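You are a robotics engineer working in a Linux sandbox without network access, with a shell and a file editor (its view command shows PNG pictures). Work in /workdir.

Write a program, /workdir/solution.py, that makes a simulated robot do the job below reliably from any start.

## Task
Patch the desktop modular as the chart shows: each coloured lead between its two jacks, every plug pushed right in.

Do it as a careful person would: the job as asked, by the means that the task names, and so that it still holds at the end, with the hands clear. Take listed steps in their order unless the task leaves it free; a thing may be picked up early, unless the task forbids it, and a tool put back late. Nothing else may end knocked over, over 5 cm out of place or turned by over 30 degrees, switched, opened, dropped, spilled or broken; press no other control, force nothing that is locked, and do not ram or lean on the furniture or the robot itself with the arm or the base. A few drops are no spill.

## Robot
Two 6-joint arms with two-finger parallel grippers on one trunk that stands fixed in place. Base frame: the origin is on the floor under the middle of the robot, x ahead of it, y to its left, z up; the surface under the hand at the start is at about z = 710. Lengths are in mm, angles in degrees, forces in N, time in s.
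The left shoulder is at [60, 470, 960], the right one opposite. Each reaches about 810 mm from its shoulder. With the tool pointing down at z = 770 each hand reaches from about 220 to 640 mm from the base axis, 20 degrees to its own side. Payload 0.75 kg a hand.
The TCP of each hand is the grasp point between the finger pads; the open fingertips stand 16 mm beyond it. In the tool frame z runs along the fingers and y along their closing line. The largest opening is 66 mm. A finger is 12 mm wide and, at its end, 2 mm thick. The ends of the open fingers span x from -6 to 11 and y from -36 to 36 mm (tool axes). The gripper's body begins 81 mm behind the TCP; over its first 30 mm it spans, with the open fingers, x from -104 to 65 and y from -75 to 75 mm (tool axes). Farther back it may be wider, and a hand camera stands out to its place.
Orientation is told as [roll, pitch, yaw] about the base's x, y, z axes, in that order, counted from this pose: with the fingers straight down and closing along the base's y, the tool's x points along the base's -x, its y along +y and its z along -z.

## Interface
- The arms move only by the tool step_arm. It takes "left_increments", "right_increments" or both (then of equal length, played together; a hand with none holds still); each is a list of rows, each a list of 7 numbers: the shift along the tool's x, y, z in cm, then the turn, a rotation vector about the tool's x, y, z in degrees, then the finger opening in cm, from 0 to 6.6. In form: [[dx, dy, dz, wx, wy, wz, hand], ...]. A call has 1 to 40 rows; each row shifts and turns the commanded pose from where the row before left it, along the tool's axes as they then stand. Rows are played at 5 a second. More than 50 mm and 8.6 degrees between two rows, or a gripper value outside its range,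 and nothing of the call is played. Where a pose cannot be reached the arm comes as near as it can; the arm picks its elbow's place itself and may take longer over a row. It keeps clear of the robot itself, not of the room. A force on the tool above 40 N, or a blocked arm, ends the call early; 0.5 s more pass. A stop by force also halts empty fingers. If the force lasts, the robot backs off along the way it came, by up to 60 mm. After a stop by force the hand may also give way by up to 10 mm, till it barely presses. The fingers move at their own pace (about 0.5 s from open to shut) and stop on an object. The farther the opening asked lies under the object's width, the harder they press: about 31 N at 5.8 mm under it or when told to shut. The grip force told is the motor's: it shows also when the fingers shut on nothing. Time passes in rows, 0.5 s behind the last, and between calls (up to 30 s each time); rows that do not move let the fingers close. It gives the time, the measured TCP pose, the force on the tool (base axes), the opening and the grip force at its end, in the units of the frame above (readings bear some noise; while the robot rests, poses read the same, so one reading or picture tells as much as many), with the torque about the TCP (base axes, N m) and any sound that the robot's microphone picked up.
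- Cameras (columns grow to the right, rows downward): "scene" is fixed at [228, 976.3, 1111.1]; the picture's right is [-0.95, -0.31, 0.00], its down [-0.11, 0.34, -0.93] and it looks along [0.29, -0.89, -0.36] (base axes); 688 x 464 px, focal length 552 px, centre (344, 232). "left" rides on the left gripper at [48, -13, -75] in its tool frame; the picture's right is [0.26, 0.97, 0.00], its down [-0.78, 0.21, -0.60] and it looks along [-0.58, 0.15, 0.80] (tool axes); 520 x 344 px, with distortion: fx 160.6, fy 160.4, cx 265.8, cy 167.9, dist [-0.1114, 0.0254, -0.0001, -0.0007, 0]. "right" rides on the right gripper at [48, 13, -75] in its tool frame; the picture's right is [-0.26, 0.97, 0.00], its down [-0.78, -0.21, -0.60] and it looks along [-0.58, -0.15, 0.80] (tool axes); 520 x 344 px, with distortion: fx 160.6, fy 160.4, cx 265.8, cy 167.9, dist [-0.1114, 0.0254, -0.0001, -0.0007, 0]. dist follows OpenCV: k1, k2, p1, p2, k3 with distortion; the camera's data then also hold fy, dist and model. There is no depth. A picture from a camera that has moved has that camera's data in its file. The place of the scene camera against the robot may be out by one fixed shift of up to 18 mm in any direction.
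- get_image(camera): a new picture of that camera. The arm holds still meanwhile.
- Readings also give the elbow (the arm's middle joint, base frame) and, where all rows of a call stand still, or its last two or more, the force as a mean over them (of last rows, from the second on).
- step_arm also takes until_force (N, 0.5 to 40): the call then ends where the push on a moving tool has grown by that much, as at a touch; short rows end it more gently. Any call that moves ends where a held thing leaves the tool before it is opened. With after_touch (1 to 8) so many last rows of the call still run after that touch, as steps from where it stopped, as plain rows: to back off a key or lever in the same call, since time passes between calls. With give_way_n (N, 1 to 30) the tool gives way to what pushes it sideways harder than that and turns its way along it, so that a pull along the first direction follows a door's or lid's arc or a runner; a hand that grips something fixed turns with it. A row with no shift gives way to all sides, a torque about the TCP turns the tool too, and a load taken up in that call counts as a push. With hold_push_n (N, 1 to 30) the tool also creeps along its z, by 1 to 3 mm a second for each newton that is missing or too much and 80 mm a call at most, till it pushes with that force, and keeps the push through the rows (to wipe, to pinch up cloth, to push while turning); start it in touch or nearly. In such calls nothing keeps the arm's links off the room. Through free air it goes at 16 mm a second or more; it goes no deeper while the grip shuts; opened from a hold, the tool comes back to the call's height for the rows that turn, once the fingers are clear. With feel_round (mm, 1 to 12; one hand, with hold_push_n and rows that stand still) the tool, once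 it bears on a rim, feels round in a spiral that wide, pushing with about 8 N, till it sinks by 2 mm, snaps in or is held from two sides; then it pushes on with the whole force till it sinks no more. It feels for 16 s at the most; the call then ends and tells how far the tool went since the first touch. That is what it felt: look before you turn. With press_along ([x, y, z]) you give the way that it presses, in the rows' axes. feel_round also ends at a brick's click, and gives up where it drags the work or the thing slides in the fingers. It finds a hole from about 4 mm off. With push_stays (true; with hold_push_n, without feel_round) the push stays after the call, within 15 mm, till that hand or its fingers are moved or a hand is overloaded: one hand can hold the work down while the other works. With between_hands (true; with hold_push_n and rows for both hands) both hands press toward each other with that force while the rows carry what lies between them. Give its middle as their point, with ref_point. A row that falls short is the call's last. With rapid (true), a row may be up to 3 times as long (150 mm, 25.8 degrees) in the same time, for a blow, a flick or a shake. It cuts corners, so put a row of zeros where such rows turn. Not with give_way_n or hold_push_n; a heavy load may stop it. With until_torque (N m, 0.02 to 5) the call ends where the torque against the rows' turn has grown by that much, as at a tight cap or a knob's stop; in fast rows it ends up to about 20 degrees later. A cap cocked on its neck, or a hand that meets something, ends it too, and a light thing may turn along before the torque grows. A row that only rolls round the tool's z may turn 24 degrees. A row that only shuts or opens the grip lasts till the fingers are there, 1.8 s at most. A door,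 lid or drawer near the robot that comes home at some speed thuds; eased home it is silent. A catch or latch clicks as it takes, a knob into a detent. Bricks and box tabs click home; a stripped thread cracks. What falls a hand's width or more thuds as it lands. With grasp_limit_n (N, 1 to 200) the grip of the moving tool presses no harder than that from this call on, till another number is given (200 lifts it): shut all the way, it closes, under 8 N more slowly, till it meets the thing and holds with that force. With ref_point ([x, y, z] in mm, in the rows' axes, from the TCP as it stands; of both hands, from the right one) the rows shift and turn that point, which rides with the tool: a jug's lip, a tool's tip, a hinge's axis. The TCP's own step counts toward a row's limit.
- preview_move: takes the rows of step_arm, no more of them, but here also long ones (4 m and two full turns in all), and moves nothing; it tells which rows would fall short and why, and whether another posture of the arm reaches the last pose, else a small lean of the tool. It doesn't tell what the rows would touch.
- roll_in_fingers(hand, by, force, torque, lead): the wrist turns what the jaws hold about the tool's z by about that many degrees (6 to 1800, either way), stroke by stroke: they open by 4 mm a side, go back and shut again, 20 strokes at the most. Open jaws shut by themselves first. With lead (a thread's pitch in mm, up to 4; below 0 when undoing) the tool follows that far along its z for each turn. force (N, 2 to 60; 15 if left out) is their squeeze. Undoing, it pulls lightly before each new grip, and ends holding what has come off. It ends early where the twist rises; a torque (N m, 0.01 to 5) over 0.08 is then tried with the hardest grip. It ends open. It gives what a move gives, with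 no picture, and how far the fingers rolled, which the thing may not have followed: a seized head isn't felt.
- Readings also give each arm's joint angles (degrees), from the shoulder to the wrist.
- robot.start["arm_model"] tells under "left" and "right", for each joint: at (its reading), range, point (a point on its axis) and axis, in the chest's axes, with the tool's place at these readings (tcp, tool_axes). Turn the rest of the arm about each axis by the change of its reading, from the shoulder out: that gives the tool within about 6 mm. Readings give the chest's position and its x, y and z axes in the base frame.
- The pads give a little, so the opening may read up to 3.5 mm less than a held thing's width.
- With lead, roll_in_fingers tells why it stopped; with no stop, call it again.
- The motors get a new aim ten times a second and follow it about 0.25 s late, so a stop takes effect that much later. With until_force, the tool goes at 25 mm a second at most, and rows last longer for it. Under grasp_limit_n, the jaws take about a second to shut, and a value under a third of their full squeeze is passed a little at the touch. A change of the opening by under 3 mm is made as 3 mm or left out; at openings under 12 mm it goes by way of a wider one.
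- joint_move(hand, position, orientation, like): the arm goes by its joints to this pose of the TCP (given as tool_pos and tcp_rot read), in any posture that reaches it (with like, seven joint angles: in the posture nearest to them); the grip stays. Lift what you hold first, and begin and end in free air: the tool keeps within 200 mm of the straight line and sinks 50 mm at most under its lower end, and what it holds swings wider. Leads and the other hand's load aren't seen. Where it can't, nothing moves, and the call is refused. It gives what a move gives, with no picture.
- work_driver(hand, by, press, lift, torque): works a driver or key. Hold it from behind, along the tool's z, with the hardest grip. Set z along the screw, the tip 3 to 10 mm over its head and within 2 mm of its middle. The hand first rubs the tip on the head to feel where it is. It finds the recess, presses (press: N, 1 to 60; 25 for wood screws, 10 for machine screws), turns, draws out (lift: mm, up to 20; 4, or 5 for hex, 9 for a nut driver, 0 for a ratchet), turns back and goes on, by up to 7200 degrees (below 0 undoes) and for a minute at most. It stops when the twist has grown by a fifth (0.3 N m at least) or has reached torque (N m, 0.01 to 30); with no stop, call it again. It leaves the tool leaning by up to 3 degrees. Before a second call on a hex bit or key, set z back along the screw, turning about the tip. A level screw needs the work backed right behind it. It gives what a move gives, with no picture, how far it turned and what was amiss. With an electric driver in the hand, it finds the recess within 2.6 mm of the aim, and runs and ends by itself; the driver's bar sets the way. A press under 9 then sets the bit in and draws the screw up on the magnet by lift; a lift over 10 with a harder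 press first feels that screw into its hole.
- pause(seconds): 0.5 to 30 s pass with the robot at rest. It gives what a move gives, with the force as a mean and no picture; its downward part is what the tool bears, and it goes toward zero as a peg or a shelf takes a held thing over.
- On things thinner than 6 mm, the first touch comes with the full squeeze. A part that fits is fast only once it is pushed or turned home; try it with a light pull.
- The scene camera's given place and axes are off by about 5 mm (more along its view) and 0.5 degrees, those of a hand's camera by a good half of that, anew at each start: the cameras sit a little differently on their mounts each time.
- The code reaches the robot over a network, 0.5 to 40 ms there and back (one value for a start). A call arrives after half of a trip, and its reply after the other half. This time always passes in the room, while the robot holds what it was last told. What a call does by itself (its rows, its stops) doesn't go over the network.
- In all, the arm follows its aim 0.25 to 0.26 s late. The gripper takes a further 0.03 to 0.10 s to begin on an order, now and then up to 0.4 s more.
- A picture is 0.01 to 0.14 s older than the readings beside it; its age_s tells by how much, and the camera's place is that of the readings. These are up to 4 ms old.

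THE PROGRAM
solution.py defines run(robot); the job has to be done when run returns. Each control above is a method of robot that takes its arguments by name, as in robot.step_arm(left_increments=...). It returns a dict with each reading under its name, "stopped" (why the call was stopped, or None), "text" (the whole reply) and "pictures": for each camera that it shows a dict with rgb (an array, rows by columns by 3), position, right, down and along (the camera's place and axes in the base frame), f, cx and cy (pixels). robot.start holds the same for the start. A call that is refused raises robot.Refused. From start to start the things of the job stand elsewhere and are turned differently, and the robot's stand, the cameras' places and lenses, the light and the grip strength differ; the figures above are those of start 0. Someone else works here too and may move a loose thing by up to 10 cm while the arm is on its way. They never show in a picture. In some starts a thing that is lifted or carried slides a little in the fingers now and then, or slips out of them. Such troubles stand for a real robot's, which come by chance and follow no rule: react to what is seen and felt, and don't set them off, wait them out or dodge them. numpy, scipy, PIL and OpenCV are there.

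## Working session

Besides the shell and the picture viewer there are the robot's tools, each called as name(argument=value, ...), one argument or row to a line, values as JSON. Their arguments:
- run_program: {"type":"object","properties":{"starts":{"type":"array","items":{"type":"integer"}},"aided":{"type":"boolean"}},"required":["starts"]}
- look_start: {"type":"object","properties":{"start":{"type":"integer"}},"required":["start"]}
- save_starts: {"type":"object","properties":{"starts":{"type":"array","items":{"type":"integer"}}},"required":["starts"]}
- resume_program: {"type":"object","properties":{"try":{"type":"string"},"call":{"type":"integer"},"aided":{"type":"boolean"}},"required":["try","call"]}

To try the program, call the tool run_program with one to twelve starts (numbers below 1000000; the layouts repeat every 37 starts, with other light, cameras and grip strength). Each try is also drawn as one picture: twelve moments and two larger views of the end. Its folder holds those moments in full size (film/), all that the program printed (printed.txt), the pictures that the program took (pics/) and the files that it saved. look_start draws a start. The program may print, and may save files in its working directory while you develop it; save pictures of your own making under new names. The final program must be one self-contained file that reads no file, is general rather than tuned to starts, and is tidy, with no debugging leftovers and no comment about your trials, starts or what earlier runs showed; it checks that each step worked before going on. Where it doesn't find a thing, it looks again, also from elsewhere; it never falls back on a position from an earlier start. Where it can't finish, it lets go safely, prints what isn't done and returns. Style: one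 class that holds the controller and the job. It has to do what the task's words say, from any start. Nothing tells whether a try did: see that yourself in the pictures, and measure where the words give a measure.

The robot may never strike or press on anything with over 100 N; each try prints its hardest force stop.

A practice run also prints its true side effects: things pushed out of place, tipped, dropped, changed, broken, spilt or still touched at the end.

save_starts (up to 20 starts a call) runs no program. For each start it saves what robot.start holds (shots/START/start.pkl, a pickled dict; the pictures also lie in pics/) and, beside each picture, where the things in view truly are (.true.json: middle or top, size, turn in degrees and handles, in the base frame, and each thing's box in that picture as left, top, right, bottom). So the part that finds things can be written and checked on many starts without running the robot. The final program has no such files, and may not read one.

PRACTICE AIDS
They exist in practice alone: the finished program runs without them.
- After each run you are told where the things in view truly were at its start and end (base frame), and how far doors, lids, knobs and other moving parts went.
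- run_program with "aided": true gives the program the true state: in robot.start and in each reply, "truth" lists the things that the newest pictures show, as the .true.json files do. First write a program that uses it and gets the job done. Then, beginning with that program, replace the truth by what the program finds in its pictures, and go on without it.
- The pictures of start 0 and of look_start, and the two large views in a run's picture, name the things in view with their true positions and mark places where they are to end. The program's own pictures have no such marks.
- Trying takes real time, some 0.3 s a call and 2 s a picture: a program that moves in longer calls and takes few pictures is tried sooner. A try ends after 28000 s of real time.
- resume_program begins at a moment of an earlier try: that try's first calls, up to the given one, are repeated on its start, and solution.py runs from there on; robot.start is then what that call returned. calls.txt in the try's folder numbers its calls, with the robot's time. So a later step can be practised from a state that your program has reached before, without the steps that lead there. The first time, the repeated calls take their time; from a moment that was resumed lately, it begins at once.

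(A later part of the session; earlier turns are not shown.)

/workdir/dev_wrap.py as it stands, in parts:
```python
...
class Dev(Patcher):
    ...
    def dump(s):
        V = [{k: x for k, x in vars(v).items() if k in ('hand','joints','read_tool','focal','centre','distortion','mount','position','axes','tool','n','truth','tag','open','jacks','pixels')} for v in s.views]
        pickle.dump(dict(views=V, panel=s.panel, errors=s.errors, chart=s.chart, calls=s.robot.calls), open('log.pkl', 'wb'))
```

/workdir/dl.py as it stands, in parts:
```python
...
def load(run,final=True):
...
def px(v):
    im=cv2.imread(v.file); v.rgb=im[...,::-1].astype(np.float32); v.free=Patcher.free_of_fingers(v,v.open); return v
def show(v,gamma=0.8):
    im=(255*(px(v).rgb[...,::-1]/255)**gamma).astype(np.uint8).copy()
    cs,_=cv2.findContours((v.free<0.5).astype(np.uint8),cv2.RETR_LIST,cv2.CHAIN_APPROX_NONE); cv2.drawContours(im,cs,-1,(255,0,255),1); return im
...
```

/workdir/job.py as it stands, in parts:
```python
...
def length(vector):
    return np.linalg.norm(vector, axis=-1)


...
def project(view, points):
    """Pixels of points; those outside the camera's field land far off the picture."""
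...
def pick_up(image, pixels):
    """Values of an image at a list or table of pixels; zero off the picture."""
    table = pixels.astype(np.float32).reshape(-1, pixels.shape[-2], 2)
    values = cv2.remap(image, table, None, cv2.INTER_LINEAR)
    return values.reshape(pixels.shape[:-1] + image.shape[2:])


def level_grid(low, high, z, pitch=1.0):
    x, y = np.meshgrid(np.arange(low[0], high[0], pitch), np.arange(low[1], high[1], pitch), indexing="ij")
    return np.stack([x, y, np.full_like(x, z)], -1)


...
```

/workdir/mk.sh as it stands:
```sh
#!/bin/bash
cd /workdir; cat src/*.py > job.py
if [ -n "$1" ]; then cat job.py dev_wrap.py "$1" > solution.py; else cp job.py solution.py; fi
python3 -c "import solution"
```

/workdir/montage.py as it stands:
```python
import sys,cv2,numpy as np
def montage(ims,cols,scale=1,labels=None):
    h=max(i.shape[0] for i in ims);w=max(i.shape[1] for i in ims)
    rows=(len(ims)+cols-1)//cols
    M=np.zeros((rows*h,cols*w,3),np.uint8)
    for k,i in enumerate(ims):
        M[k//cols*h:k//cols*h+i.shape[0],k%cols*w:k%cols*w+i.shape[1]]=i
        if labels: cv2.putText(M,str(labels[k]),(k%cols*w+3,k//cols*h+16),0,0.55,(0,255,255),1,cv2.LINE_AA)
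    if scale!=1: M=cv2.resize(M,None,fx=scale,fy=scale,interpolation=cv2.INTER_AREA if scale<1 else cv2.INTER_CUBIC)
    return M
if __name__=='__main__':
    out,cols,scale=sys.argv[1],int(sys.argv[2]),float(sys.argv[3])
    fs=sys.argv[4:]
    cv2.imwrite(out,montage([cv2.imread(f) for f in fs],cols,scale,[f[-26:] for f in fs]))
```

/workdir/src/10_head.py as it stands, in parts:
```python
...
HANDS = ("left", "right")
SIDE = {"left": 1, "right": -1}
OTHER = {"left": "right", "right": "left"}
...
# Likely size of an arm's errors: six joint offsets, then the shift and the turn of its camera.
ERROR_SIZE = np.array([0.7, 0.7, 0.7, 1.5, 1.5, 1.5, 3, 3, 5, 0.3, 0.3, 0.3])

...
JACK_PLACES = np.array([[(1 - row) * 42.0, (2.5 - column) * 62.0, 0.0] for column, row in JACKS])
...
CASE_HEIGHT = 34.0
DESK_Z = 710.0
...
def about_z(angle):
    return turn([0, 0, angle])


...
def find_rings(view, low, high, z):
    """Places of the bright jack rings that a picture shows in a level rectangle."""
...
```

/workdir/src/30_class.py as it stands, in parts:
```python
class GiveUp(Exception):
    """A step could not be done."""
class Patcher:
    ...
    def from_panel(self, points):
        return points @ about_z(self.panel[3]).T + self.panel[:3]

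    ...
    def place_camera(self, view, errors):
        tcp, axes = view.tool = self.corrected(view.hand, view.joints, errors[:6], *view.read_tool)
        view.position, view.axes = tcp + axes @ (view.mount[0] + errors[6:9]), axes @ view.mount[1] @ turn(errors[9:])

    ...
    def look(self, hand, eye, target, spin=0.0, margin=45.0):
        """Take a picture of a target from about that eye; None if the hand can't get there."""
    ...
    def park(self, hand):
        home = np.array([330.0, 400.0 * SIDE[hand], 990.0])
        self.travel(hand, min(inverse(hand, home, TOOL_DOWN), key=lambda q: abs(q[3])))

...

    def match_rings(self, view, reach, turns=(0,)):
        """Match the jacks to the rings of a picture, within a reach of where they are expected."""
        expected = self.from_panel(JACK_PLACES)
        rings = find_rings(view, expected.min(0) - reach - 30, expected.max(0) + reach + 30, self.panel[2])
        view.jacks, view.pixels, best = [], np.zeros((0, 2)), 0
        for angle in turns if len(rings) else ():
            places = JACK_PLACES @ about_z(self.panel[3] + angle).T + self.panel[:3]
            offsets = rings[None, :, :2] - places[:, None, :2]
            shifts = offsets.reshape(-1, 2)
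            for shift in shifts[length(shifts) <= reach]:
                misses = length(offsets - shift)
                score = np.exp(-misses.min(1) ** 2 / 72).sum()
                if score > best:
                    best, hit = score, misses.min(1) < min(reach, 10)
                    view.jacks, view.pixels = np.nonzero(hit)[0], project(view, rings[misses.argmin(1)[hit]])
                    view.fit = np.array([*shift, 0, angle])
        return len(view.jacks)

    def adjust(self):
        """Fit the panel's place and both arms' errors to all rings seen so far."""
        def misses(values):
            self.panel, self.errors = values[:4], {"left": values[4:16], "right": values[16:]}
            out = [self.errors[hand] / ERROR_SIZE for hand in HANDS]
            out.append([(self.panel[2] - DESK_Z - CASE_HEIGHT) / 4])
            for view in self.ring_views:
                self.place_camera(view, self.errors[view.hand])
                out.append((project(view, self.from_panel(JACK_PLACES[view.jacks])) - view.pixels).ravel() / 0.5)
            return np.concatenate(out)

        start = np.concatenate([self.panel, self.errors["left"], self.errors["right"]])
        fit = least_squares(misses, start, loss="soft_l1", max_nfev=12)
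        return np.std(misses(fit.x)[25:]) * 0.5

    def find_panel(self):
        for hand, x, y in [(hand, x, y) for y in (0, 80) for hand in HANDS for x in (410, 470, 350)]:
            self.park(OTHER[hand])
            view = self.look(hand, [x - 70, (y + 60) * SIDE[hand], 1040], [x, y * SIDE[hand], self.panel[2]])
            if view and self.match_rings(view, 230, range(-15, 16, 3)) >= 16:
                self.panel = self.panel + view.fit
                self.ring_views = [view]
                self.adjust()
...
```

run_program(
  starts=[0,23,34,1,2,3,4,5,6,7,8,9],
  aided=true,
)

```text
start 0: the program ran to its end; ended at 131 s after 127 calls; force stops 0; side effects: none; picture: runs/011_start0/film.png
truly, at the start (base frame, mm): blue patch lead middle [465.0, 554.0, 713.0]; blue patch plug middle [608.0, 513.0, 717.0], turned -114.0 degrees; blue patch plug middle [591.0, 476.0, 717.0], turned -114.0 degrees; orange patch lead middle [545.0, 336.0, 713.0]; orange patch plug middle [674.0, 366.0, 717.0], turned -63.0 degrees; orange patch plug middle [692.0, 330.0, 717.0], turned -63.0 degrees; yellow patch lead middle [448.0, 278.0, 713.0]; yellow patch plug middle [580.0, 308.0, 717.0], turned -66.0 degrees; yellow patch plug middle [597.0, 272.0, 717.0], turned -65.0 degrees; purple patch lead middle [427.0, -234.0, 713.0]; purple patch plug middle [567.0, -187.0, 717.0], turned -79.0 degrees; purple patch plug middle [575.0, -226.0, 717.0], turned -79.0 degrees; green patch lead middle [550.0, -201.0, 715.0]; green patch plug middle [690.0, -226.0, 717.0], turned -101.0 degrees; red patch lead middle [461.0, -348.0, 713.0]; red patch plug middle [604.0, -385.0, 717.0], turned -112.0 degrees
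truly, at the end (base frame, mm): blue patch lead middle [465.0, 554.0, 713.0]; blue patch plug middle [608.0, 513.0, 717.0], turned -114.0 degrees; blue patch plug middle [591.0, 476.0, 717.0], turned -114.0 degrees; orange patch lead middle [545.0, 336.0, 713.0]; orange patch plug middle [674.0, 366.0, 717.0], turned -63.0 degrees; orange patch plug middle [692.0, 330.0, 717.0], turned -63.0 degrees; yellow patch lead middle [448.0, 278.0, 713.0]; yellow patch plug middle [580.0, 308.0, 717.0], turned -66.0 degrees; yellow patch plug middle [597.0, 272.0, 717.0], turned -65.0 degrees; purple patch lead middle [427.0, -234.0, 713.0]; purple patch plug middle [567.0, -187.0, 717.0], turned -79.0 degrees; purple patch plug middle [575.0, -226.0, 717.0], turned -79.0 degrees; green patch lead middle [550.0, -201.0, 715.0]; green patch plug middle [697.0, -187.0, 717.0], turned -101.0 degrees; green patch plug middle [690.0, -226.0, 717.0], turned -101.0 degrees; red patch lead middle [461.0, -348.0, 713.0]

start 23: the program ran to its end; ended at 132 s after 127 calls; force stops 0; side effects: none; picture: runs/011_start23/film.png
truly, at the start (base frame, mm): blue patch lead middle [391.0, 408.0, 713.0]; blue patch plug middle [537.0, 387.0, 717.0], turned -106.0 degrees; blue patch plug middle [527.0, 348.0, 717.0], turned -106.0 degrees; orange patch lead middle [478.0, 324.0, 713.0]; orange patch plug middle [626.0, 317.0, 717.0], turned -100.0 degrees; orange patch plug middle [619.0, 277.0, 717.0], turned -100.0 degrees; yellow patch lead middle [374.0, 187.0, 713.0]; yellow patch plug middle [517.0, 225.0, 717.0], turned -83.0 degrees; yellow patch plug middle [522.0, 185.0, 717.0], turned -83.0 degrees; purple patch lead middle [498.0, -274.0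, 734.0]; purple patch plug middle [641.0, -274.0, 717.0], turned -96.0 degrees; purple patch plug middle [637.0, -314.0, 717.0], turned -96.0 degrees; green patch lead middle [383.0, -349.0, 713.0]; green patch plug middle [531.0, -355.0, 717.0], turned -100.0 degrees; green patch plug middle [524.0, -394.0, 717.0], turned -100.0 degrees; red patch lead middle [512.0, -450.0, 713.0]
truly, at the end (base frame, mm): blue patch lead middle [391.0, 408.0, 713.0]; blue patch plug middle [537.0, 387.0, 717.0], turned -106.0 degrees; blue patch plug middle [527.0, 348.0, 717.0], turned -106.0 degrees; orange patch lead middle [478.0, 324.0, 713.0]; orange patch plug middle [626.0, 317.0, 717.0], turned -100.0 degrees; orange patch plug middle [619.0, 277.0, 717.0], turned -100.0 degrees; yellow patch lead middle [374.0, 187.0, 713.0]; yellow patch plug middle [517.0, 225.0, 717.0], turned -83.0 degrees; yellow patch plug middle [522.0, 185.0, 717.0], turned -83.0 degrees; purple patch lead middle [498.0, -274.0, 734.0]; purple patch plug middle [641.0, -274.0, 717.0], turned -96.0 degrees; purple patch plug middle [637.0, -314.0, 717.0], turned -96.0 degrees; green patch lead middle [383.0, -349.0, 713.0]; green patch plug middle [531.0, -355.0, 717.0], turned -100.0 degrees; green patch plug middle [524.0, -394.0, 717.0], turned -100.0 degrees; red patch lead middle [512.0, -450.0, 713.0]

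start 34: the program ran to its end; ended at 140 s after 136 calls; force stops 0; side effects: none; picture: runs/011_start34/film.png
truly, at the start (base frame, mm): blue patch lead middle [483.0, 453.0, 713.0]; blue patch plug middle [631.0, 456.0, 717.0], turned -96.0 degrees; blue patch plug middle [627.0, 417.0, 717.0], turned -96.0 degrees; orange patch lead middle [412.0, 350.0, 713.0]; orange patch plug middle [559.0, 363.0, 717.0], turned -93.0 degrees; orange patch plug middle [557.0, 323.0, 717.0], turned -93.0 degrees; yellow patch lead middle [404.0, 260.0, 713.0]; yellow patch plug middle [549.0, 289.0, 717.0], turned -86.0 degrees; yellow patch plug middle [552.0, 249.0, 717.0], turned -86.0 degrees; purple patch lead middle [551.0, -174.0, 739.0]; purple patch plug middle [687.0, -218.0, 717.0], turned -119.0 degrees; purple patch plug middle [668.0, -252.0, 717.0], turned -119.0 degrees; green patch lead middle [391.0, -284.0, 713.0]; green patch plug middle [537.0, -311.0, 717.0], turned -108.0 degrees; green patch plug middle [524.0, -349.0, 717.0], turned -108.0 degrees; red patch lead middle [537.0, -410.0, 713.0]
truly, at the end (base frame, mm): blue patch lead middle [483.0, 453.0, 713.0]; blue patch plug middle [631.0, 456.0, 717.0], turned -96.0 degrees; blue patch plug middle [627.0, 417.0, 717.0], turned -96.0 degrees; orange patch lead middle [412.0, 350.0, 713.0]; orange patch plug middle [559.0, 363.0, 717.0], turned -93.0 degrees; orange patch plug middle [557.0, 323.0, 717.0], turned -93.0 degrees; yellow patch lead middle [404.0, 260.0, 713.0]; yellow patch plug middle [549.0, 289.0, 717.0], turned -86.0 degrees; yellow patch plug middle [552.0, 249.0, 717.0], turned -86.0 degrees; purple patch lead middle [551.0, -174.0, 739.0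]; purple patch plug middle [687.0, -218.0, 717.0], turned -119.0 degrees; purple patch plug middle [668.0, -252.0, 717.0], turned -119.0 degrees; green patch lead middle [391.0, -284.0, 713.0]; green patch plug middle [537.0, -311.0, 717.0], turned -108.0 degrees; green patch plug middle [524.0, -349.0, 717.0], turned -108.0 degrees; red patch lead middle [537.0, -410.0, 713.0]

start 1: the program ran to its end; ended at 141 s after 134 calls; force stops 0; side effects: none; picture: runs/011_start1/film.png
truly, at the start (base frame, mm): blue patch lead middle [417.0, 490.0, 713.0]; blue patch plug middle [565.0, 481.0, 717.0], turned -101.0 degrees; blue patch plug middle [558.0, 442.0, 717.0], turned -101.0 degrees; orange patch lead middle [509.0, 309.0, 714.0]; orange patch plug middle [656.0, 364.0, 717.0], turned -73.0 degrees; orange patch plug middle [646.0, 323.0, 717.0], turned -69.0 degrees; yellow patch lead middle [478.0, 252.0, 715.0]; yellow patch plug middle [618.0, 273.0, 717.0], turned -95.0 degrees; yellow patch plug middle [631.0, 235.0, 717.0], turned -91.0 degrees; purple patch lead middle [458.0, -234.0, 713.0]; purple patch plug middle [606.0, -234.0, 717.0], turned -98.0 degrees; purple patch plug middle [601.0, -274.0, 717.0], turned -98.0 degrees; green patch lead middle [468.0, -346.0, 713.0]; green patch plug middle [614.0, -319.0, 717.0], turned -88.0 degrees; green patch plug middle [615.0, -359.0, 717.0], turned -88.0 degrees; red patch lead middle [512.0, -498.0, 713.0]
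truly, at the end (base frame, mm): blue patch lead middle [417.0, 490.0, 713.0]; blue patch plug middle [565.0, 481.0, 717.0], turned -101.0 degrees; blue patch plug middle [558.0, 442.0, 717.0], turned -101.0 degrees; orange patch lead middle [509.0, 309.0, 714.0]; orange patch plug middle [656.0, 364.0, 717.0], turned -73.0 degrees; orange patch plug middle [646.0, 323.0, 717.0], turned -69.0 degrees; yellow patch lead middle [478.0, 252.0, 715.0]; yellow patch plug middle [618.0, 273.0, 717.0], turned -95.0 degrees; yellow patch plug middle [631.0, 235.0, 717.0], turned -91.0 degrees; purple patch lead middle [458.0, -234.0, 713.0]; purple patch plug middle [606.0, -234.0, 717.0], turned -98.0 degrees; purple patch plug middle [601.0, -274.0, 717.0], turned -98.0 degrees; green patch lead middle [468.0, -346.0, 713.0]; green patch plug middle [614.0, -319.0, 717.0], turned -88.0 degrees; green patch plug middle [615.0, -359.0, 717.0], turned -88.0 degrees; red patch lead middle [512.0, -498.0, 713.0]

start 2: the program ran to its end; ended at 134 s after 129 calls; force stops 0; side effects: none; picture: runs/011_start2/film.png
truly, at the start (base frame, mm): blue patch lead middle [411.0, 411.0, 713.0]; blue patch plug middle [557.0, 439.0, 717.0], turned -87.0 degrees; blue patch plug middle [559.0, 399.0, 717.0], turned -87.0 degrees; orange patch lead middle [503.0, 234.0, 715.0]; orange patch plug middle [615.0, 321.0, 717.0], turned -67.0 degrees; orange patch plug middle [651.0, 284.0, 717.0], turned -64.0 degrees; yellow patch lead middle [519.0, 208.0, 716.0]; yellow patch plug middle [666.0, 216.0, 716.0], turned -93.0 degrees; yellow patch plug middle [665.0, 186.0, 716.0], turned -95.0 degrees; purple patch lead middle [433.0, -305.0, 713.0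]; purple patch plug middle [580.0, -285.0, 717.0], turned -90.0 degrees; purple patch plug middle [580.0, -325.0, 717.0], turned -90.0 degrees; green patch lead middle [315.0, -422.0, 713.0]; green patch plug middle [454.0, -368.0, 717.0], turned -77.0 degrees; green patch plug middle [463.0, -407.0, 717.0], turned -76.0 degrees; red patch lead middle [498.0, -414.0, 713.0]
truly, at the end (base frame, mm): blue patch lead middle [411.0, 411.0, 713.0]; blue patch plug middle [557.0, 439.0, 717.0], turned -87.0 degrees; blue patch plug middle [559.0, 399.0, 717.0], turned -87.0 degrees; orange patch lead middle [503.0, 234.0, 715.0]; orange patch plug middle [615.0, 321.0, 717.0], turned -67.0 degrees; orange patch plug middle [651.0, 284.0, 717.0], turned -64.0 degrees; yellow patch lead middle [519.0, 208.0, 716.0]; yellow patch plug middle [666.0, 216.0, 716.0], turned -93.0 degrees; yellow patch plug middle [665.0, 186.0, 716.0], turned -95.0 degrees; purple patch lead middle [433.0, -305.0, 713.0]; purple patch plug middle [580.0, -285.0, 717.0], turned -90.0 degrees; purple patch plug middle [580.0, -325.0, 717.0], turned -90.0 degrees; green patch lead middle [315.0, -422.0, 713.0]; green patch plug middle [454.0, -368.0, 717.0], turned -77.0 degrees; green patch plug middle [463.0, -407.0, 717.0], turned -76.0 degrees; red patch lead middle [498.0, -414.0, 713.0]

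start 3: the program ran to its end; ended at 150 s after 144 calls; force stops 0; side effects: none; picture: runs/011_start3/film.png
truly, at the start (base frame, mm): blue patch lead middle [436.0, 470.0, 713.0]; blue patch plug middle [583.0, 484.0, 717.0], turned -92.0 degrees; blue patch plug middle [582.0, 444.0, 717.0], turned -92.0 degrees; orange patch lead middle [456.0, 325.0, 713.0]; orange patch plug middle [601.0, 357.0, 717.0], turned -85.0 degrees; orange patch plug middle [604.0, 317.0, 717.0], turned -85.0 degrees; yellow patch lead middle [407.0, 260.0, 713.0]; yellow patch plug middle [555.0, 271.0, 717.0], turned -94.0 degrees; yellow patch plug middle [552.0, 231.0, 717.0], turned -94.0 degrees; purple patch lead middle [415.0, -241.0, 713.0]; purple patch plug middle [564.0, -238.0, 717.0], turned -97.0 degrees; purple patch plug middle [559.0, -278.0, 717.0], turned -97.0 degrees; green patch lead middle [412.0, -330.0, 713.0]; green patch plug middle [560.0, -317.0, 717.0], turned -93.0 degrees; green patch plug middle [558.0, -356.0, 717.0], turned -93.0 degrees; red patch lead middle [404.0, -423.0, 713.0]
truly, at the end (base frame, mm): blue patch lead middle [436.0, 470.0, 713.0]; blue patch plug middle [583.0, 484.0, 717.0], turned -92.0 degrees; blue patch plug middle [582.0, 444.0, 717.0], turned -92.0 degrees; orange patch lead middle [456.0, 325.0, 713.0]; orange patch plug middle [601.0, 357.0, 717.0], turned -85.0 degrees; orange patch plug middle [604.0, 317.0, 717.0], turned -85.0 degrees; yellow patch lead middle [407.0, 260.0, 713.0]; yellow patch plug middle [555.0, 271.0, 717.0], turned -94.0 degrees; yellow patch plug middle [552.0, 231.0, 717.0], turned -94.0 degrees; purple patch lead middle [415.0, -241.0, 713.0];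 purple patch plug middle [564.0, -238.0, 717.0], turned -97.0 degrees; purple patch plug middle [559.0, -278.0, 717.0], turned -97.0 degrees; green patch lead middle [412.0, -330.0, 713.0]; green patch plug middle [560.0, -317.0, 717.0], turned -93.0 degrees; green patch plug middle [558.0, -356.0, 717.0], turned -93.0 degrees; red patch lead middle [404.0, -423.0, 713.0]

start 4: the program ran to its end; ended at 161 s after 152 calls; force stops 0; side effects: none; picture: runs/011_start4/film.png
truly, at the start (base frame, mm): blue patch lead middle [497.0, 290.0, 713.0]; blue patch plug middle [626.0, 338.0, 717.0], turned -60.0 degrees; blue patch plug middle [646.0, 303.0, 717.0], turned -60.0 degrees; orange patch lead middle [409.0, 243.0, 713.0]; orange patch plug middle [558.0, 251.0, 717.0], turned -95.0 degrees; orange patch plug middle [554.0, 211.0, 717.0], turned -95.0 degrees; yellow patch lead middle [450.0, 137.0, 713.0]; yellow patch plug middle [595.0, 169.0, 717.0], turned -85.0 degrees; yellow patch plug middle [599.0, 129.0, 717.0], turned -85.0 degrees; purple patch lead middle [438.0, -360.0, 713.0]; purple patch plug middle [584.0, -337.0, 717.0], turned -89.0 degrees; green patch lead middle [571.0, -395.0, 713.0]; green patch plug middle [716.0, -398.0, 717.0], turned -126.0 degrees; green patch plug middle [693.0, -431.0, 717.0], turned -126.0 degrees; red patch lead middle [475.0, -618.0, 713.0]; red patch plug middle [592.0, -526.0, 717.0], turned -60.0 degrees
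truly, at the end (base frame, mm): blue patch lead middle [497.0, 290.0, 713.0]; blue patch plug middle [626.0, 338.0, 717.0], turned -60.0 degrees; blue patch plug middle [646.0, 303.0, 717.0], turned -60.0 degrees; orange patch lead middle [409.0, 243.0, 713.0]; orange patch plug middle [558.0, 251.0, 717.0], turned -95.0 degrees; orange patch plug middle [554.0, 211.0, 717.0], turned -95.0 degrees; yellow patch lead middle [450.0, 137.0, 713.0]; yellow patch plug middle [595.0, 169.0, 717.0], turned -85.0 degrees; yellow patch plug middle [599.0, 129.0, 717.0], turned -85.0 degrees; purple patch lead middle [438.0, -360.0, 713.0]; purple patch plug middle [584.0, -337.0, 717.0], turned -89.0 degrees; purple patch plug middle [585.0, -377.0, 717.0], turned -88.0 degrees; green patch lead middle [571.0, -395.0, 713.0]; green patch plug middle [716.0, -398.0, 717.0], turned -126.0 degrees; green patch plug middle [693.0, -431.0, 717.0], turned -126.0 degrees; red patch lead middle [475.0, -618.0, 713.0]

start 5: the program ran to its end; ended at 148 s after 146 calls; force stops 0; side effects: none; picture: runs/011_start5/film.png
truly, at the start (base frame, mm): blue patch lead middle [402.0, 458.0, 713.0]; blue patch plug middle [547.0, 428.0, 717.0], turned -110.0 degrees; blue patch plug middle [534.0, 390.0, 717.0], turned -110.0 degrees; orange patch lead middle [501.0, 283.0, 713.0]; orange patch plug middle [646.0, 314.0, 717.0], turned -86.0 degrees; orange patch plug middle [649.0, 274.0, 717.0], turned -86.0 degrees; yellow patch lead middle [501.0, 213.0, 713.0]; yellow patch plug middle [648.0, 231.0, 717.0], turned -91.0 degrees; yellow patch plug middle [648.0, 191.0, 717.0], turned -91.0 degrees; purple patch lead middle [466.0, -289.0, 713.0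]; purple patch plug middle [615.0, -288.0, 717.0], turned -101.0 degrees; purple patch plug middle [607.0, -327.0, 717.0], turned -101.0 degrees; green patch lead middle [587.0, -366.0, 713.0]; green patch plug middle [732.0, -328.0, 717.0], turned -87.0 degrees; green patch plug middle [734.0, -368.0, 717.0], turned -87.0 degrees; red patch lead middle [561.0, -506.0, 713.0]
truly, at the end (base frame, mm): blue patch lead middle [402.0, 458.0, 713.0]; blue patch plug middle [547.0, 428.0, 717.0], turned -110.0 degrees; blue patch plug middle [534.0, 390.0, 717.0], turned -110.0 degrees; orange patch lead middle [501.0, 283.0, 713.0]; orange patch plug middle [646.0, 314.0, 717.0], turned -86.0 degrees; orange patch plug middle [649.0, 274.0, 717.0], turned -86.0 degrees; yellow patch lead middle [501.0, 213.0, 713.0]; yellow patch plug middle [648.0, 231.0, 717.0], turned -91.0 degrees; yellow patch plug middle [648.0, 191.0, 717.0], turned -91.0 degrees; purple patch plug middle [615.0, -288.0, 717.0], turned -101.0 degrees; purple patch plug middle [607.0, -327.0, 717.0], turned -101.0 degrees; green patch lead middle [587.0, -366.0, 713.0]; green patch plug middle [732.0, -328.0, 717.0], turned -87.0 degrees; green patch plug middle [734.0, -368.0, 717.0], turned -87.0 degrees; red patch lead middle [561.0, -506.0, 713.0]; red patch plug middle [703.0, -465.0, 717.0], turned -82.0 degrees

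start 6: the program ran to its end; ended at 141 s after 136 calls; force stops 0; side effects: none; picture: runs/011_start6/film.png
truly, at the start (base frame, mm): blue patch lead middle [466.0, 393.0, 713.0]; blue patch plug middle [597.0, 438.0, 717.0], turned -62.0 degrees; blue patch plug middle [615.0, 402.0, 717.0], turned -62.0 degrees; orange patch lead middle [361.0, 351.0, 713.0]; orange patch plug middle [509.0, 358.0, 717.0], turned -95.0 degrees; orange patch plug middle [505.0, 318.0, 717.0], turned -95.0 degrees; yellow patch lead middle [369.0, 262.0, 713.0]; yellow patch plug middle [516.0, 278.0, 717.0], turned -92.0 degrees; yellow patch plug middle [515.0, 238.0, 717.0], turned -92.0 degrees; purple patch lead middle [398.0, -266.0, 713.0]; purple patch plug middle [545.0, -244.0, 717.0], turned -90.0 degrees; purple patch plug middle [545.0, -285.0, 717.0], turned -90.0 degrees; green patch lead middle [283.0, -317.0, 713.0]; green patch plug middle [432.0, -318.0, 717.0], turned -98.0 degrees; green patch plug middle [426.0, -357.0, 717.0], turned -98.0 degrees; red patch lead middle [495.0, -369.0, 713.0]
truly, at the end (base frame, mm): blue patch lead middle [466.0, 393.0, 713.0]; blue patch plug middle [597.0, 438.0, 717.0], turned -62.0 degrees; blue patch plug middle [615.0, 402.0, 717.0], turned -62.0 degrees; orange patch lead middle [361.0, 351.0, 713.0]; orange patch plug middle [509.0, 358.0, 717.0], turned -95.0 degrees; orange patch plug middle [505.0, 318.0, 717.0], turned -95.0 degrees; yellow patch lead middle [369.0, 262.0, 713.0]; yellow patch plug middle [516.0, 278.0, 717.0], turned -92.0 degrees; yellow patch plug middle [515.0, 238.0, 717.0], turned -92.0 degrees; purple patch lead middle [398.0, -266.0, 713.0];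 purple patch plug middle [545.0, -244.0, 717.0], turned -90.0 degrees; purple patch plug middle [545.0, -285.0, 717.0], turned -90.0 degrees; green patch lead middle [283.0, -317.0, 713.0]; green patch plug middle [432.0, -318.0, 717.0], turned -98.0 degrees; green patch plug middle [426.0, -357.0, 717.0], turned -98.0 degrees; red patch lead middle [495.0, -369.0, 713.0]

start 7: the program ran to its end; ended at 153 s after 149 calls; force stops 0; side effects: none; picture: runs/011_start7/film.png
truly, at the start (base frame, mm): blue patch lead middle [474.0, 471.0, 713.0]; blue patch plug middle [613.0, 523.0, 717.0], turned -77.0 degrees; blue patch plug middle [622.0, 484.0, 717.0], turned -77.0 degrees; orange patch lead middle [435.0, 403.0, 714.0]; orange patch plug middle [587.0, 421.0, 717.0], turned -92.0 degrees; orange patch plug middle [576.0, 390.0, 717.0], turned -82.0 degrees; yellow patch lead middle [398.0, 358.0, 714.0]; yellow patch plug middle [541.0, 334.0, 717.0], turned -111.0 degrees; yellow patch plug middle [536.0, 297.0, 717.0], turned -107.0 degrees; purple patch lead middle [421.0, -223.0, 713.0]; purple patch plug middle [565.0, -187.0, 717.0], turned -84.0 degrees; purple patch plug middle [569.0, -227.0, 717.0], turned -84.0 degrees; green patch lead middle [462.0, -311.0, 714.0]; green patch plug middle [605.0, -270.0, 717.0], turned -83.0 degrees; green patch plug middle [610.0, -309.0, 717.0], turned -82.0 degrees; red patch lead middle [493.0, -348.0, 714.0]
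truly, at the end (base frame, mm): blue patch lead middle [474.0, 471.0, 713.0]; blue patch plug middle [613.0, 523.0, 717.0], turned -77.0 degrees; blue patch plug middle [622.0, 484.0, 717.0], turned -77.0 degrees; orange patch lead middle [435.0, 403.0, 714.0]; orange patch plug middle [587.0, 421.0, 717.0], turned -92.0 degrees; orange patch plug middle [576.0, 390.0, 717.0], turned -82.0 degrees; yellow patch lead middle [398.0, 358.0, 714.0]; yellow patch plug middle [541.0, 334.0, 717.0], turned -111.0 degrees; yellow patch plug middle [536.0, 297.0, 717.0], turned -107.0 degrees; purple patch lead middle [421.0, -223.0, 713.0]; purple patch plug middle [565.0, -187.0, 717.0], turned -84.0 degrees; purple patch plug middle [569.0, -227.0, 717.0], turned -84.0 degrees; green patch lead middle [462.0, -311.0, 714.0]; green patch plug middle [605.0, -270.0, 717.0], turned -83.0 degrees; green patch plug middle [610.0, -309.0, 717.0], turned -82.0 degrees; red patch lead middle [493.0, -348.0, 714.0]

start 8: the program ran to its end; ended at 140 s after 145 calls; force stops 0; side effects: none; picture: runs/011_start8/film.png
truly, at the start (base frame, mm): blue patch lead middle [556.0, 262.0, 714.0]; blue patch plug middle [701.0, 262.0, 717.0], turned -90.0 degrees; blue patch plug middle [701.0, 222.0, 717.0], turned -90.0 degrees; orange patch lead middle [450.0, 249.0, 713.0]; orange patch plug middle [597.0, 263.0, 717.0], turned -93.0 degrees; orange patch plug middle [596.0, 223.0, 717.0], turned -92.0 degrees; yellow patch lead middle [333.0, 176.0, 713.0]; yellow patch plug middle [481.0, 184.0, 717.0], turned -95.0 degrees; yellow patch plug middle [478.0, 144.0, 717.0], turned -95.0 degrees; purple patch lead middle [420.0, -365.0, 715.0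]; purple patch plug middle [568.0, -343.0, 717.0], turned -88.0 degrees; purple patch plug middle [566.0, -382.0, 717.0], turned -87.0 degrees; green patch lead middle [316.0, -396.0, 714.0]; green patch plug middle [462.0, -415.0, 718.0], turned -107.0 degrees; green patch plug middle [452.0, -458.0, 717.0], turned -107.0 degrees; red patch lead middle [574.0, -439.0, 713.0]
truly, at the end (base frame, mm): blue patch lead middle [556.0, 262.0, 714.0]; blue patch plug middle [701.0, 262.0, 717.0], turned -90.0 degrees; blue patch plug middle [701.0, 222.0, 717.0], turned -90.0 degrees; orange patch lead middle [450.0, 249.0, 713.0]; orange patch plug middle [597.0, 263.0, 717.0], turned -93.0 degrees; orange patch plug middle [596.0, 223.0, 717.0], turned -92.0 degrees; yellow patch lead middle [333.0, 176.0, 713.0]; yellow patch plug middle [481.0, 184.0, 717.0], turned -95.0 degrees; yellow patch plug middle [478.0, 144.0, 717.0], turned -95.0 degrees; purple patch lead middle [420.0, -365.0, 715.0]; purple patch plug middle [568.0, -343.0, 717.0], turned -88.0 degrees; purple patch plug middle [566.0, -382.0, 717.0], turned -87.0 degrees; green patch lead middle [316.0, -396.0, 714.0]; green patch plug middle [462.0, -415.0, 718.0], turned -107.0 degrees; green patch plug middle [452.0, -458.0, 717.0], turned -107.0 degrees; red patch lead middle [574.0, -439.0, 713.0]

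start 9: the program ran to its end; ended at 146 s after 139 calls; force stops 0; side effects: none; picture: runs/011_start9/film.png
truly, at the start (base frame, mm): blue patch lead middle [569.0, 481.0, 713.0]; blue patch plug middle [706.0, 425.0, 717.0], turned -120.0 degrees; blue patch plug middle [686.0, 390.0, 717.0], turned -120.0 degrees; orange patch lead middle [404.0, 333.0, 715.0]; orange patch plug middle [548.0, 367.0, 717.0], turned -84.0 degrees; orange patch plug middle [552.0, 336.0, 717.0], turned -85.0 degrees; yellow patch lead middle [376.0, 302.0, 714.0]; yellow patch plug middle [520.0, 277.0, 717.0], turned -109.0 degrees; yellow patch plug middle [514.0, 246.0, 717.0], turned -104.0 degrees; purple patch lead middle [527.0, -225.0, 713.0]; purple patch plug middle [677.0, -216.0, 717.0], turned -109.0 degrees; purple patch plug middle [664.0, -254.0, 717.0], turned -109.0 degrees; green patch lead middle [385.0, -324.0, 713.0]; green patch plug middle [532.0, -303.0, 717.0], turned -90.0 degrees; green patch plug middle [532.0, -343.0, 717.0], turned -90.0 degrees; red patch lead middle [573.0, -392.0, 713.0]
truly, at the end (base frame, mm): blue patch lead middle [569.0, 481.0, 713.0]; blue patch plug middle [706.0, 425.0, 717.0], turned -120.0 degrees; blue patch plug middle [686.0, 390.0, 717.0], turned -120.0 degrees; orange patch lead middle [404.0, 333.0, 715.0]; orange patch plug middle [548.0, 367.0, 717.0], turned -84.0 degrees; orange patch plug middle [552.0, 336.0, 717.0], turned -85.0 degrees; yellow patch lead middle [376.0, 302.0, 714.0]; yellow patch plug middle [520.0, 277.0, 717.0], turned -109.0 degrees; yellow patch plug middle [514.0, 246.0, 717.0], turned -104.0 degrees; purple patch lead middle [527.0, -225.0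, 713.0]; purple patch plug middle [677.0, -216.0, 717.0], turned -109.0 degrees; purple patch plug middle [664.0, -254.0, 717.0], turned -109.0 degrees; green patch lead middle [385.0, -324.0, 713.0]; green patch plug middle [532.0, -303.0, 717.0], turned -90.0 degrees; green patch plug middle [532.0, -343.0, 717.0], turned -90.0 degrees; red patch lead middle [573.0, -392.0, 713.0]
```

```bash
cd /workdir && cat runs/011_*/printed.txt | cut -c1-200 | head; python3 - <<'E'
from dl import *
ims=[]
for n in (0,1,2,3,4,5,6,7,8,9,23,34):
    b,V=load(f'runs/011_start{n}')
    print(n,b.panel,[sum(v.tag==t for v in V) for t in('find','cal','chart','survey','A','B')],b.errors['left'][[0,3,4,5,8]],b.errors['right'][[0,3,4,5,8]])
    G=level_grid((240,-660),(820,660),714,2.0)[::-1,::-1]; best=np.full(G.shape[:2],1e9); out=np.zeros(G.shape,np.float32)
    for v in V:
        if v.tag not in('survey','find','cal'): continue
        px(v); p=project(v,G); ok=pick_up(v.free,p)>0.99; d=G-v.position; c=length(d)**2/np.abs(d[...,2])*(1 if v.tag=='survey' else 1.5); m=ok&(c<best); out[m]=pick_up(v.rgb,p)[m]; best[m]=c[m]
    ims.append(out[...,::-1].astype(np.uint8))
cv2.imwrite('v/a.png',montage(ims,3,0.85,[0,1,2,3,4,5,6,7,8,9,23,34]))
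E
```

```text
0 [393.01  57.69 743.08  -2.74] [1, 16, 4, 8, 4, 3] [ 1.01 -1.77 -0.56  2.03  1.51] [ 1.1  -3.26  0.62  1.01 -4.57]
1 [461.42   6.27 743.06   0.  ] [2, 16, 4, 8, 5, 2] [ 0.22  0.01 -1.15 -3.54 -1.09] [-0.   -0.75 -0.71 -0.12  0.1 ]
2 [408.19 -55.89 744.93   3.93] [1, 16, 4, 8, 4, 3] [-1.22  2.39  0.8   4.27 -0.87] [ 0.62  1.51 -1.19  0.52 -5.51]
3 [462.34  -6.29 744.22   3.69] [2, 16, 4, 8, 5, 4] [-0.03  1.08 -1.88  0.06  0.81] [ 0.25 -1.16 -1.06  0.   -2.78]
4 [ 440.23 -105.65  741.6     1.4 ] [4, 16, 4, 8, 5, 3] [-1.63  4.43 -1.5  -1.83 -1.19] [ 0.2  -1.51 -0.86 -1.74 -3.21]
5 [484.46 -52.48 743.38   1.85] [5, 16, 4, 8, 5, 2] [-0.53  1.8  -0.03  1.8  -6.51] [-0.59  0.51  0.    1.27 -4.3 ]
6 [413.44   5.97 742.7   -7.37] [1, 16, 4, 8, 5, 4] [-0.19 -0.17  0.89 -0.8  -4.51] [-0.04  0.23 -0.06  0.68 -0.14]
7 [466.53  48.56 743.67  -4.29] [1, 16, 4, 8, 5, 5] [ 2.32 -5.29 -2.06  1.05 -1.13] [ 0.14 -0.72  1.13 -1.64  0.09]
8 [ 421.44 -114.11  741.63    1.85] [4, 16, 4, 8, 4, 4] [ 0.  0.  0.  0. -0.] [-0.   -3.02  1.51  1.53 -2.39]
9 [411.96  -4.7  748.08  -3.91] [1, 16, 4, 8, 5, 4] [ 1.88 -2.95 -2.7   1.69 -5.01] [-1.93  3.75  1.9   1.34 -1.01]
23 [394.23 -66.64 742.49   1.42] [1, 16, 4, 8, 5, 4] [-2.37  4.08  1.41  2.46  0.14] [ 0.63 -0.8  -1.26 -6.16  1.35]
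34 [457.76   5.76 742.58  -4.36] [1, 16, 4, 8, 5, 4] [ 0.64 -2.58  0.77 -1.95 -5.73] [ 0.1   0.58 -0.27  2.14 -1.81]
```

View /workdir/v/a.png

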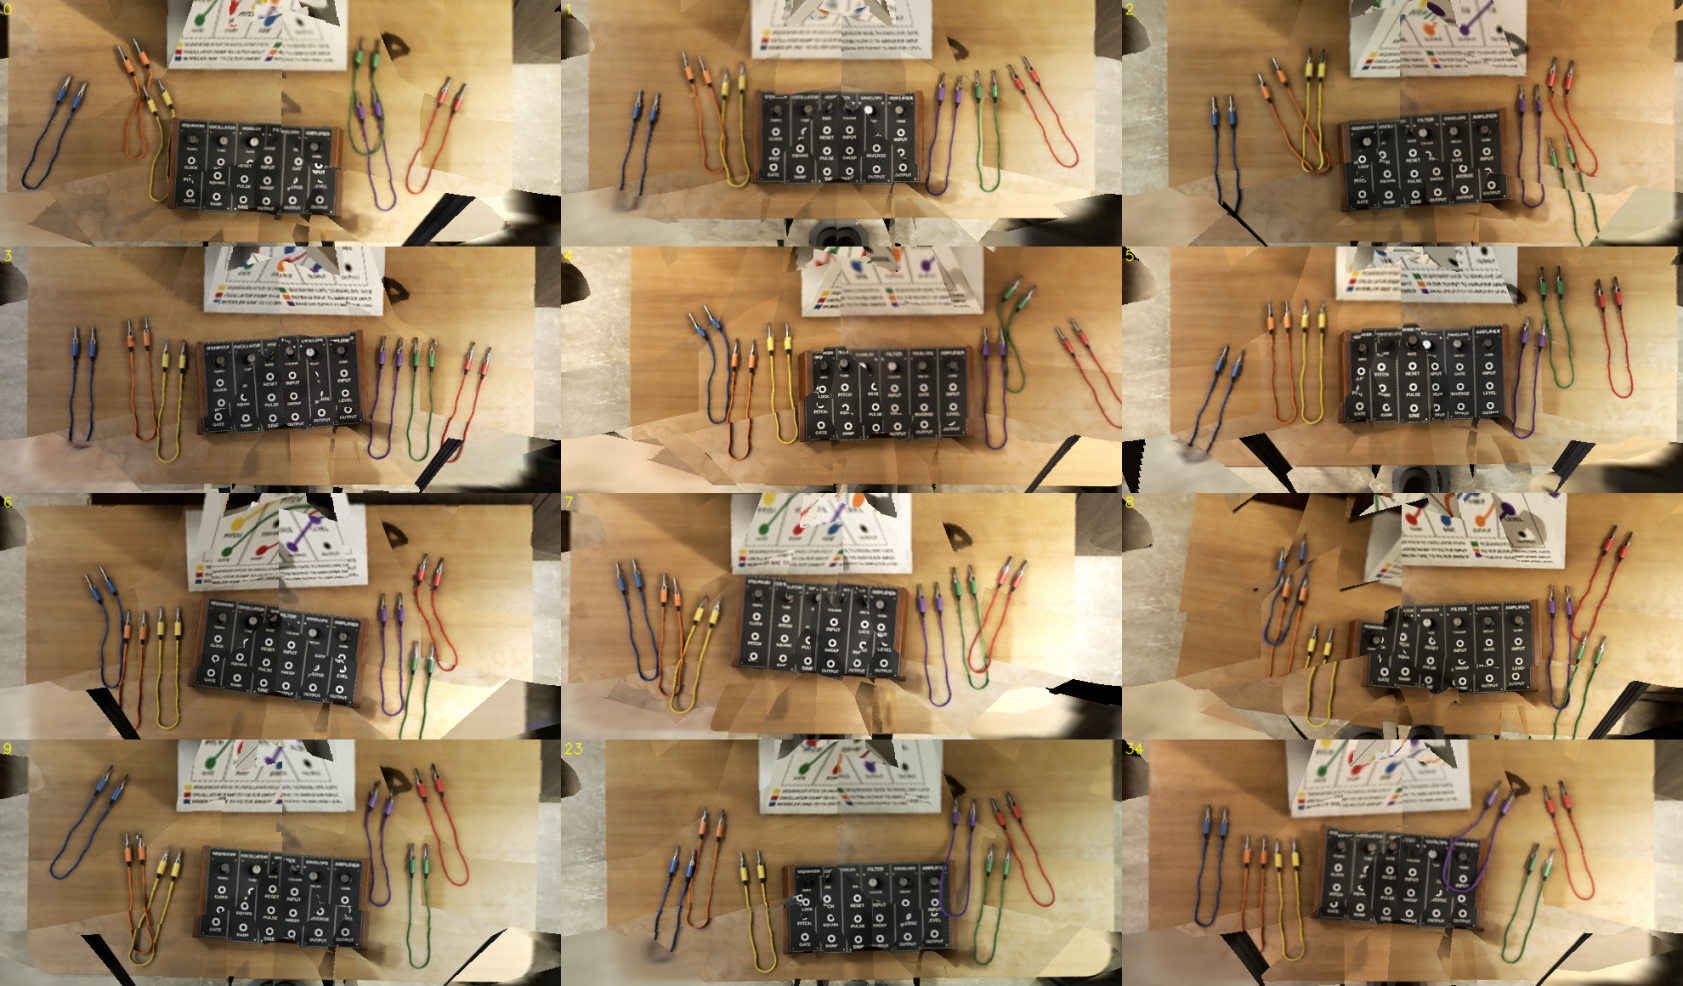

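```bash
cd /workdir && python3 - <<'E'
s=open('src/30_class.py').read()
a=s.index("    def match_rings(")
s=s[:a]+'''    def match_rings(self, view, reach, turns=(0,)):
        """Match the jacks to the rings of a picture, within a reach of where they are expected."""
        expected = self.from_panel(JACK_PLACES)
        rings = find_rings(view, expected.min(0) - reach - 30, expected.max(0) + reach + 30, self.panel[2])
        view.jacks, view.pixels, best = [], np.zeros((0, 2)), 0
        for angle in turns if len(rings) else ():
            places = JACK_PLACES @ about_z(self.panel[3] + angle).T + self.panel[:3]
            offsets = rings[None, :, :2] - places[:, None, :2]
            shifts = offsets.reshape(-1, 2)
            for shift in shifts[length(shifts) <= reach]:
                misses = length(offsets - shift)
                score = np.exp(-misses.min(1) ** 2 / 72).sum() - length(shift) / reach
                if score > best:
                    best, hit = score, misses.min(1) < min(reach, 11)
                    view.jacks, view.pixels = np.nonzero(hit)[0], project(view, rings[misses.argmin(1)[hit]])
                    view.shift = np.array([*shift, 0, angle])
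        return len(view.jacks)

    def ring_misses(self, view):
        self.place_camera(view, self.errors[view.hand])
        return project(view, self.from_panel(JACK_PLACES[view.jacks])) - view.pixels

    def adjust(self):
        """Fit the panel's place and both arms' errors to all rings seen so far."""
        def misses(values):
            self.panel, self.errors = values[:4], {"left": values[4:16], "right": values[16:]}
            priors = [self.errors[hand] / ERROR_SIZE for hand in HANDS] + [[(self.panel[2] - DESK_Z - CASE_HEIGHT) / 3]]
            return np.concatenate(priors + [self.ring_misses(view).ravel() / 0.5 for view in self.ring_views])

        start = np.concatenate([self.panel, self.errors["left"], self.errors["right"]])
        misses(least_squares(misses, start, loss="soft_l1", max_nfev=15).x)

    def learn_from(self, view):
        """Add the rings of a picture to the fit, unless they disagree with the others."""
        before = self.panel, self.errors
        self.ring_views.append(view)
        self.adjust()
        if self.match_rings(view, 4) >= 5 and all(np.median(length(self.ring_misses(seen))) < 1.2
                                                  for seen in self.ring_views):
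            return True
        self.ring_views.pop()
        self.panel, self.errors = before
        return False

    def find_panel(self, hand):
        """Look for the whole field of jacks with one hand."""
        known = bool(self.ring_views)
        middle = self.panel[:3].copy()
        for x, y in [(x, y) for y in (0, -90, 90) for x in (20, 80, -40)]:
            target = middle + [x, y * SIDE[hand], 0]
            view = self.look(hand, target + [-60, 70 * SIDE[hand], 290], target)
            if view and self.match_rings(view, 90 if known else 250, range(-15, 16, 3)) >= 16:
                if not known:
                    self.panel = self.panel + view.shift
                if self.learn_from(view):
                    return
        raise GiveUp(f"the {hand} hand's camera did not find the modular's jacks")

    def calibrate(self, hand):
        """Look at the jacks from all sorts of postures to learn the errors of an arm."""
        self.park(OTHER[hand])
        self.find_panel(hand)
        side = np.array([1, SIDE[hand], 1])
        for eye, y, spin in [((-60, 90, 250), 30, -20), ((-20, 60, 190), 40, 45), ((-150, 110, 170), 60, 0),
                             ((-110, 230, 170), 70, -60), ((20, 200, 190), 80, -110), ((-50, 110, 180), 90, -170),
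                             ((-130, 20, 190), 20, 170), ((-70, 170, 170), 90, 100)]:
            view = self.look(hand, self.from_panel(side * eye), self.from_panel(side * [0, y, 0]), spin * SIDE[hand])
            if view and self.match_rings(view, 34, (-6, -3, 0, 3, 6)) >= 6:
                self.learn_from(view)
        for view in self.ring_views:
            self.match_rings(view, 4)
        self.ring_views = [view for view in self.ring_views if len(view.jacks) >= 5]
        self.adjust()
        if sum(view.hand == hand for view in self.ring_views) < 5:
            raise GiveUp(f"the {hand} arm could not be calibrated on the jacks")
'''
open('src/30_class.py','w').write(s)
s=open('src/10_head.py').read()
s=s.replace("np.array([0.7, 0.7, 0.7, 1.5, 1.5, 1.5, 3, 3, 5, 0.3, 0.3, 0.3])","np.array([1.2, 1.0, 1.0, 2.5, 2.0, 2.5, 3, 3, 4, 0.3, 0.3, 0.3])")
open('src/10_head.py','w').write(s)
E
./mk.sh dev_survey.py; cat > t_recal.py <<'E'
from dl import *
import time
for n in (0,1,2,3,4,5,6,7,8,9,23,34):
    b,V=load(f'runs/011_start{n}'); b.errors={h:np.zeros(12) for h in HANDS}; b.panel=np.array([410.,0,744,0]); b.ring_views=[]; t=time.time(); out=''
    for h in HANDS:
        first=True
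        for v in V:
            if v.hand!=h or v.tag not in('find','cal'): continue
            b.place_camera(v,b.errors[h]); px(v); known=bool(b.ring_views)
            if first:
                k=b.match_rings(v,90 if known else 250,range(-15,16,3)); out+=f' [{k}]'
                if k>=(14 if known else 16):
                    if not known: b.panel=b.panel+v.shift
                    first=not b.learn_from(v)
            else:
                k=b.match_rings(v,34,(-6,-3,0,3,6)); ok=k>=6 and b.learn_from(v); out+=f' {k}{"" if ok else "x"}/{length(v.shift[:2]):.0f}'
    for v in b.ring_views: b.match_rings(v,4)
    b.adjust(); r=np.concatenate([b.ring_misses(v) for v in b.ring_views])
    print(n,out,'rms %.2f'%r.std(),b.panel.round(1),'%.0fs'%(time.time()-t)); 
    if n in(8,7): print(b.errors)
    b.log['panel']=b.panel; b.log['errors']=b.errors; pickle.dump(b.log,open(f'runs/011_start{n}/log.pkl','wb'))
E
python3 t_recal.py
```

```text
0  [18] 16/0 8/0 17/0 14/0 11/0 12/0 18/0 8/0 [15] 9/0 16/0 11/0 11/0 14/0 18/0 8/0 rms 0.20 [392.9  57.7 743.   -2.7] 9s
1  [15] [18] 16/0 9/0 17/0 10/0 12/0 13/0 18/0 8/1 [16] 9/0 18/0 12/0 12/0 13/0 18/0 8/0 rms 0.24 [461.4   6.3 743.1   0. ] 7s
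2  [18] 16/0 9/0 18/0 15/0 13/0 13/0 18/0 8/0 [14] 8/0 18/0 11x/2 13/1 12/0 18/0 9/1 rms 0.44 [408.4 -55.8 745.1   3.9] 8s
3  [15] [18] 16/0 9/0 18/0 14/1 13/0 13/0 18/0 8x/2 [17] 8/0 16/0 13/0 15/0 11/0 18/0 9/0 rms 0.26 [461.5  -5.5 744.9   4. ] 8s
4  [15] [14] [12] [14] [8] [17] 14/0 14/0 13/0 18/0 8/1 [18] 16/0 8/0 17x/0 9x/0 11/0 13x/0 18x/0 8x/0 rms 0.43 [ 436.5 -106.6  737.9    1.8] 9s
5  [15] [16] 8/0 16/0 8/0 18/0 14/0 12/0 13/0 18/0 8/1 [13] [16] 16/0 9/0 18/0 12/0 13/0 13/0 18/0 8/0 rms 0.27 [484.7 -52.6 743.7   1.9] 11s
6  [17] 18/0 9/0 16/0 15/0 17/0 11/0 18/0 9/0 [15] 9/0 18/0 12/0 13/0 12/0 18/0 8/0 rms 0.25 [413.4   6.  742.7  -7.4] 8s
7  [16] 18/0 8/0 17/0 12/0 12/0 12/0 18/0 8x/2 [15] 8/0 17/0 12/0 14/0 13/0 18/0 8/0 rms 0.25 [466.7  48.1 743.1  -4.3] 8s
{'left': array([ 2.32,  0.45, -0.02, -5.27, -2.01,  1.  , -1.57,  2.66, -0.75,  0.01,  0.14,  0.05]), 'right': array([ 0.1 ,  0.43, -0.5 , -0.72,  1.13, -1.69,  1.11,  0.45, -0.13, -0.45,  0.07,  0.02])}
8  [13] [9] [11] [12] [10] [10] [7] [7] [8] [12] [7] [18] 16/0 8/0 17/0 13/0 14/0 12/0 18/0 8/1 rms 0.36 [ 421.4 -114.1  741.6    1.8] 5s
{'left': array([ 0.,  0., -0.,  0., -0.,  0.,  0., -0.,  0., -0.,  0., -0.]), 'right': array([-0.  ,  0.38,  0.  , -3.02,  1.51,  1.56,  1.17,  3.66, -2.38, -0.27, -0.14, -0.08])}
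9  [18] 17/0 8/0 17/0 13/0 14/0 13/0 18/0 8x/3 [14] 8/0 17/0 12/0 13/0 13/0 18/0 8/0 rms 0.21 [412.2  -4.9 748.   -3.9] 7s
23  [18] 16/0 9/0 17/0 15/0 13/0 13/0 18/0 8/0 [14] 8/0 17/0 11/0 12/0 12/0 18/0 8x/1 rms 0.27 [394.3 -66.5 742.6   1.3] 8s
34  [16] 16/0 9/0 17/0 10/0 11/0 12/0 18/0 9/0 [16] 9/0 18/0 12/0 11/0 13/0 18/0 8/0 rms 0.18 [457.8   5.8 742.6  -4.4] 7s
```

```bash
cd /workdir && python3 - <<'E'
from dl import *
ims=[]
for n,h,ks in((8,'left',(0,2,3)),(4,'left',(0,2,3)),(4,'right',(1,3,7))):
    b,V=load(f'runs/011_start{n}'); W=[v for v in V if v.hand==h and v.tag in('find','cal')]
    for k in ks:
        v=W[k]; im=show(v); R=find_rings(v,b.panel[:2]-[150,280],b.panel[:2]+[150,280],b.panel[2])
        for p in project(v,R): cv2.circle(im,tuple(p.astype(int)),2,(0,255,0),-1)
        for p in project(v,b.from_panel(JACK_PLACES)): cv2.circle(im,tuple(p.astype(int)),1,(0,0,255),-1)
        ims.append(im[:230])
cv2.imwrite('v/a.png',montage(ims,3,1))
E
```

```text
(no output)
```

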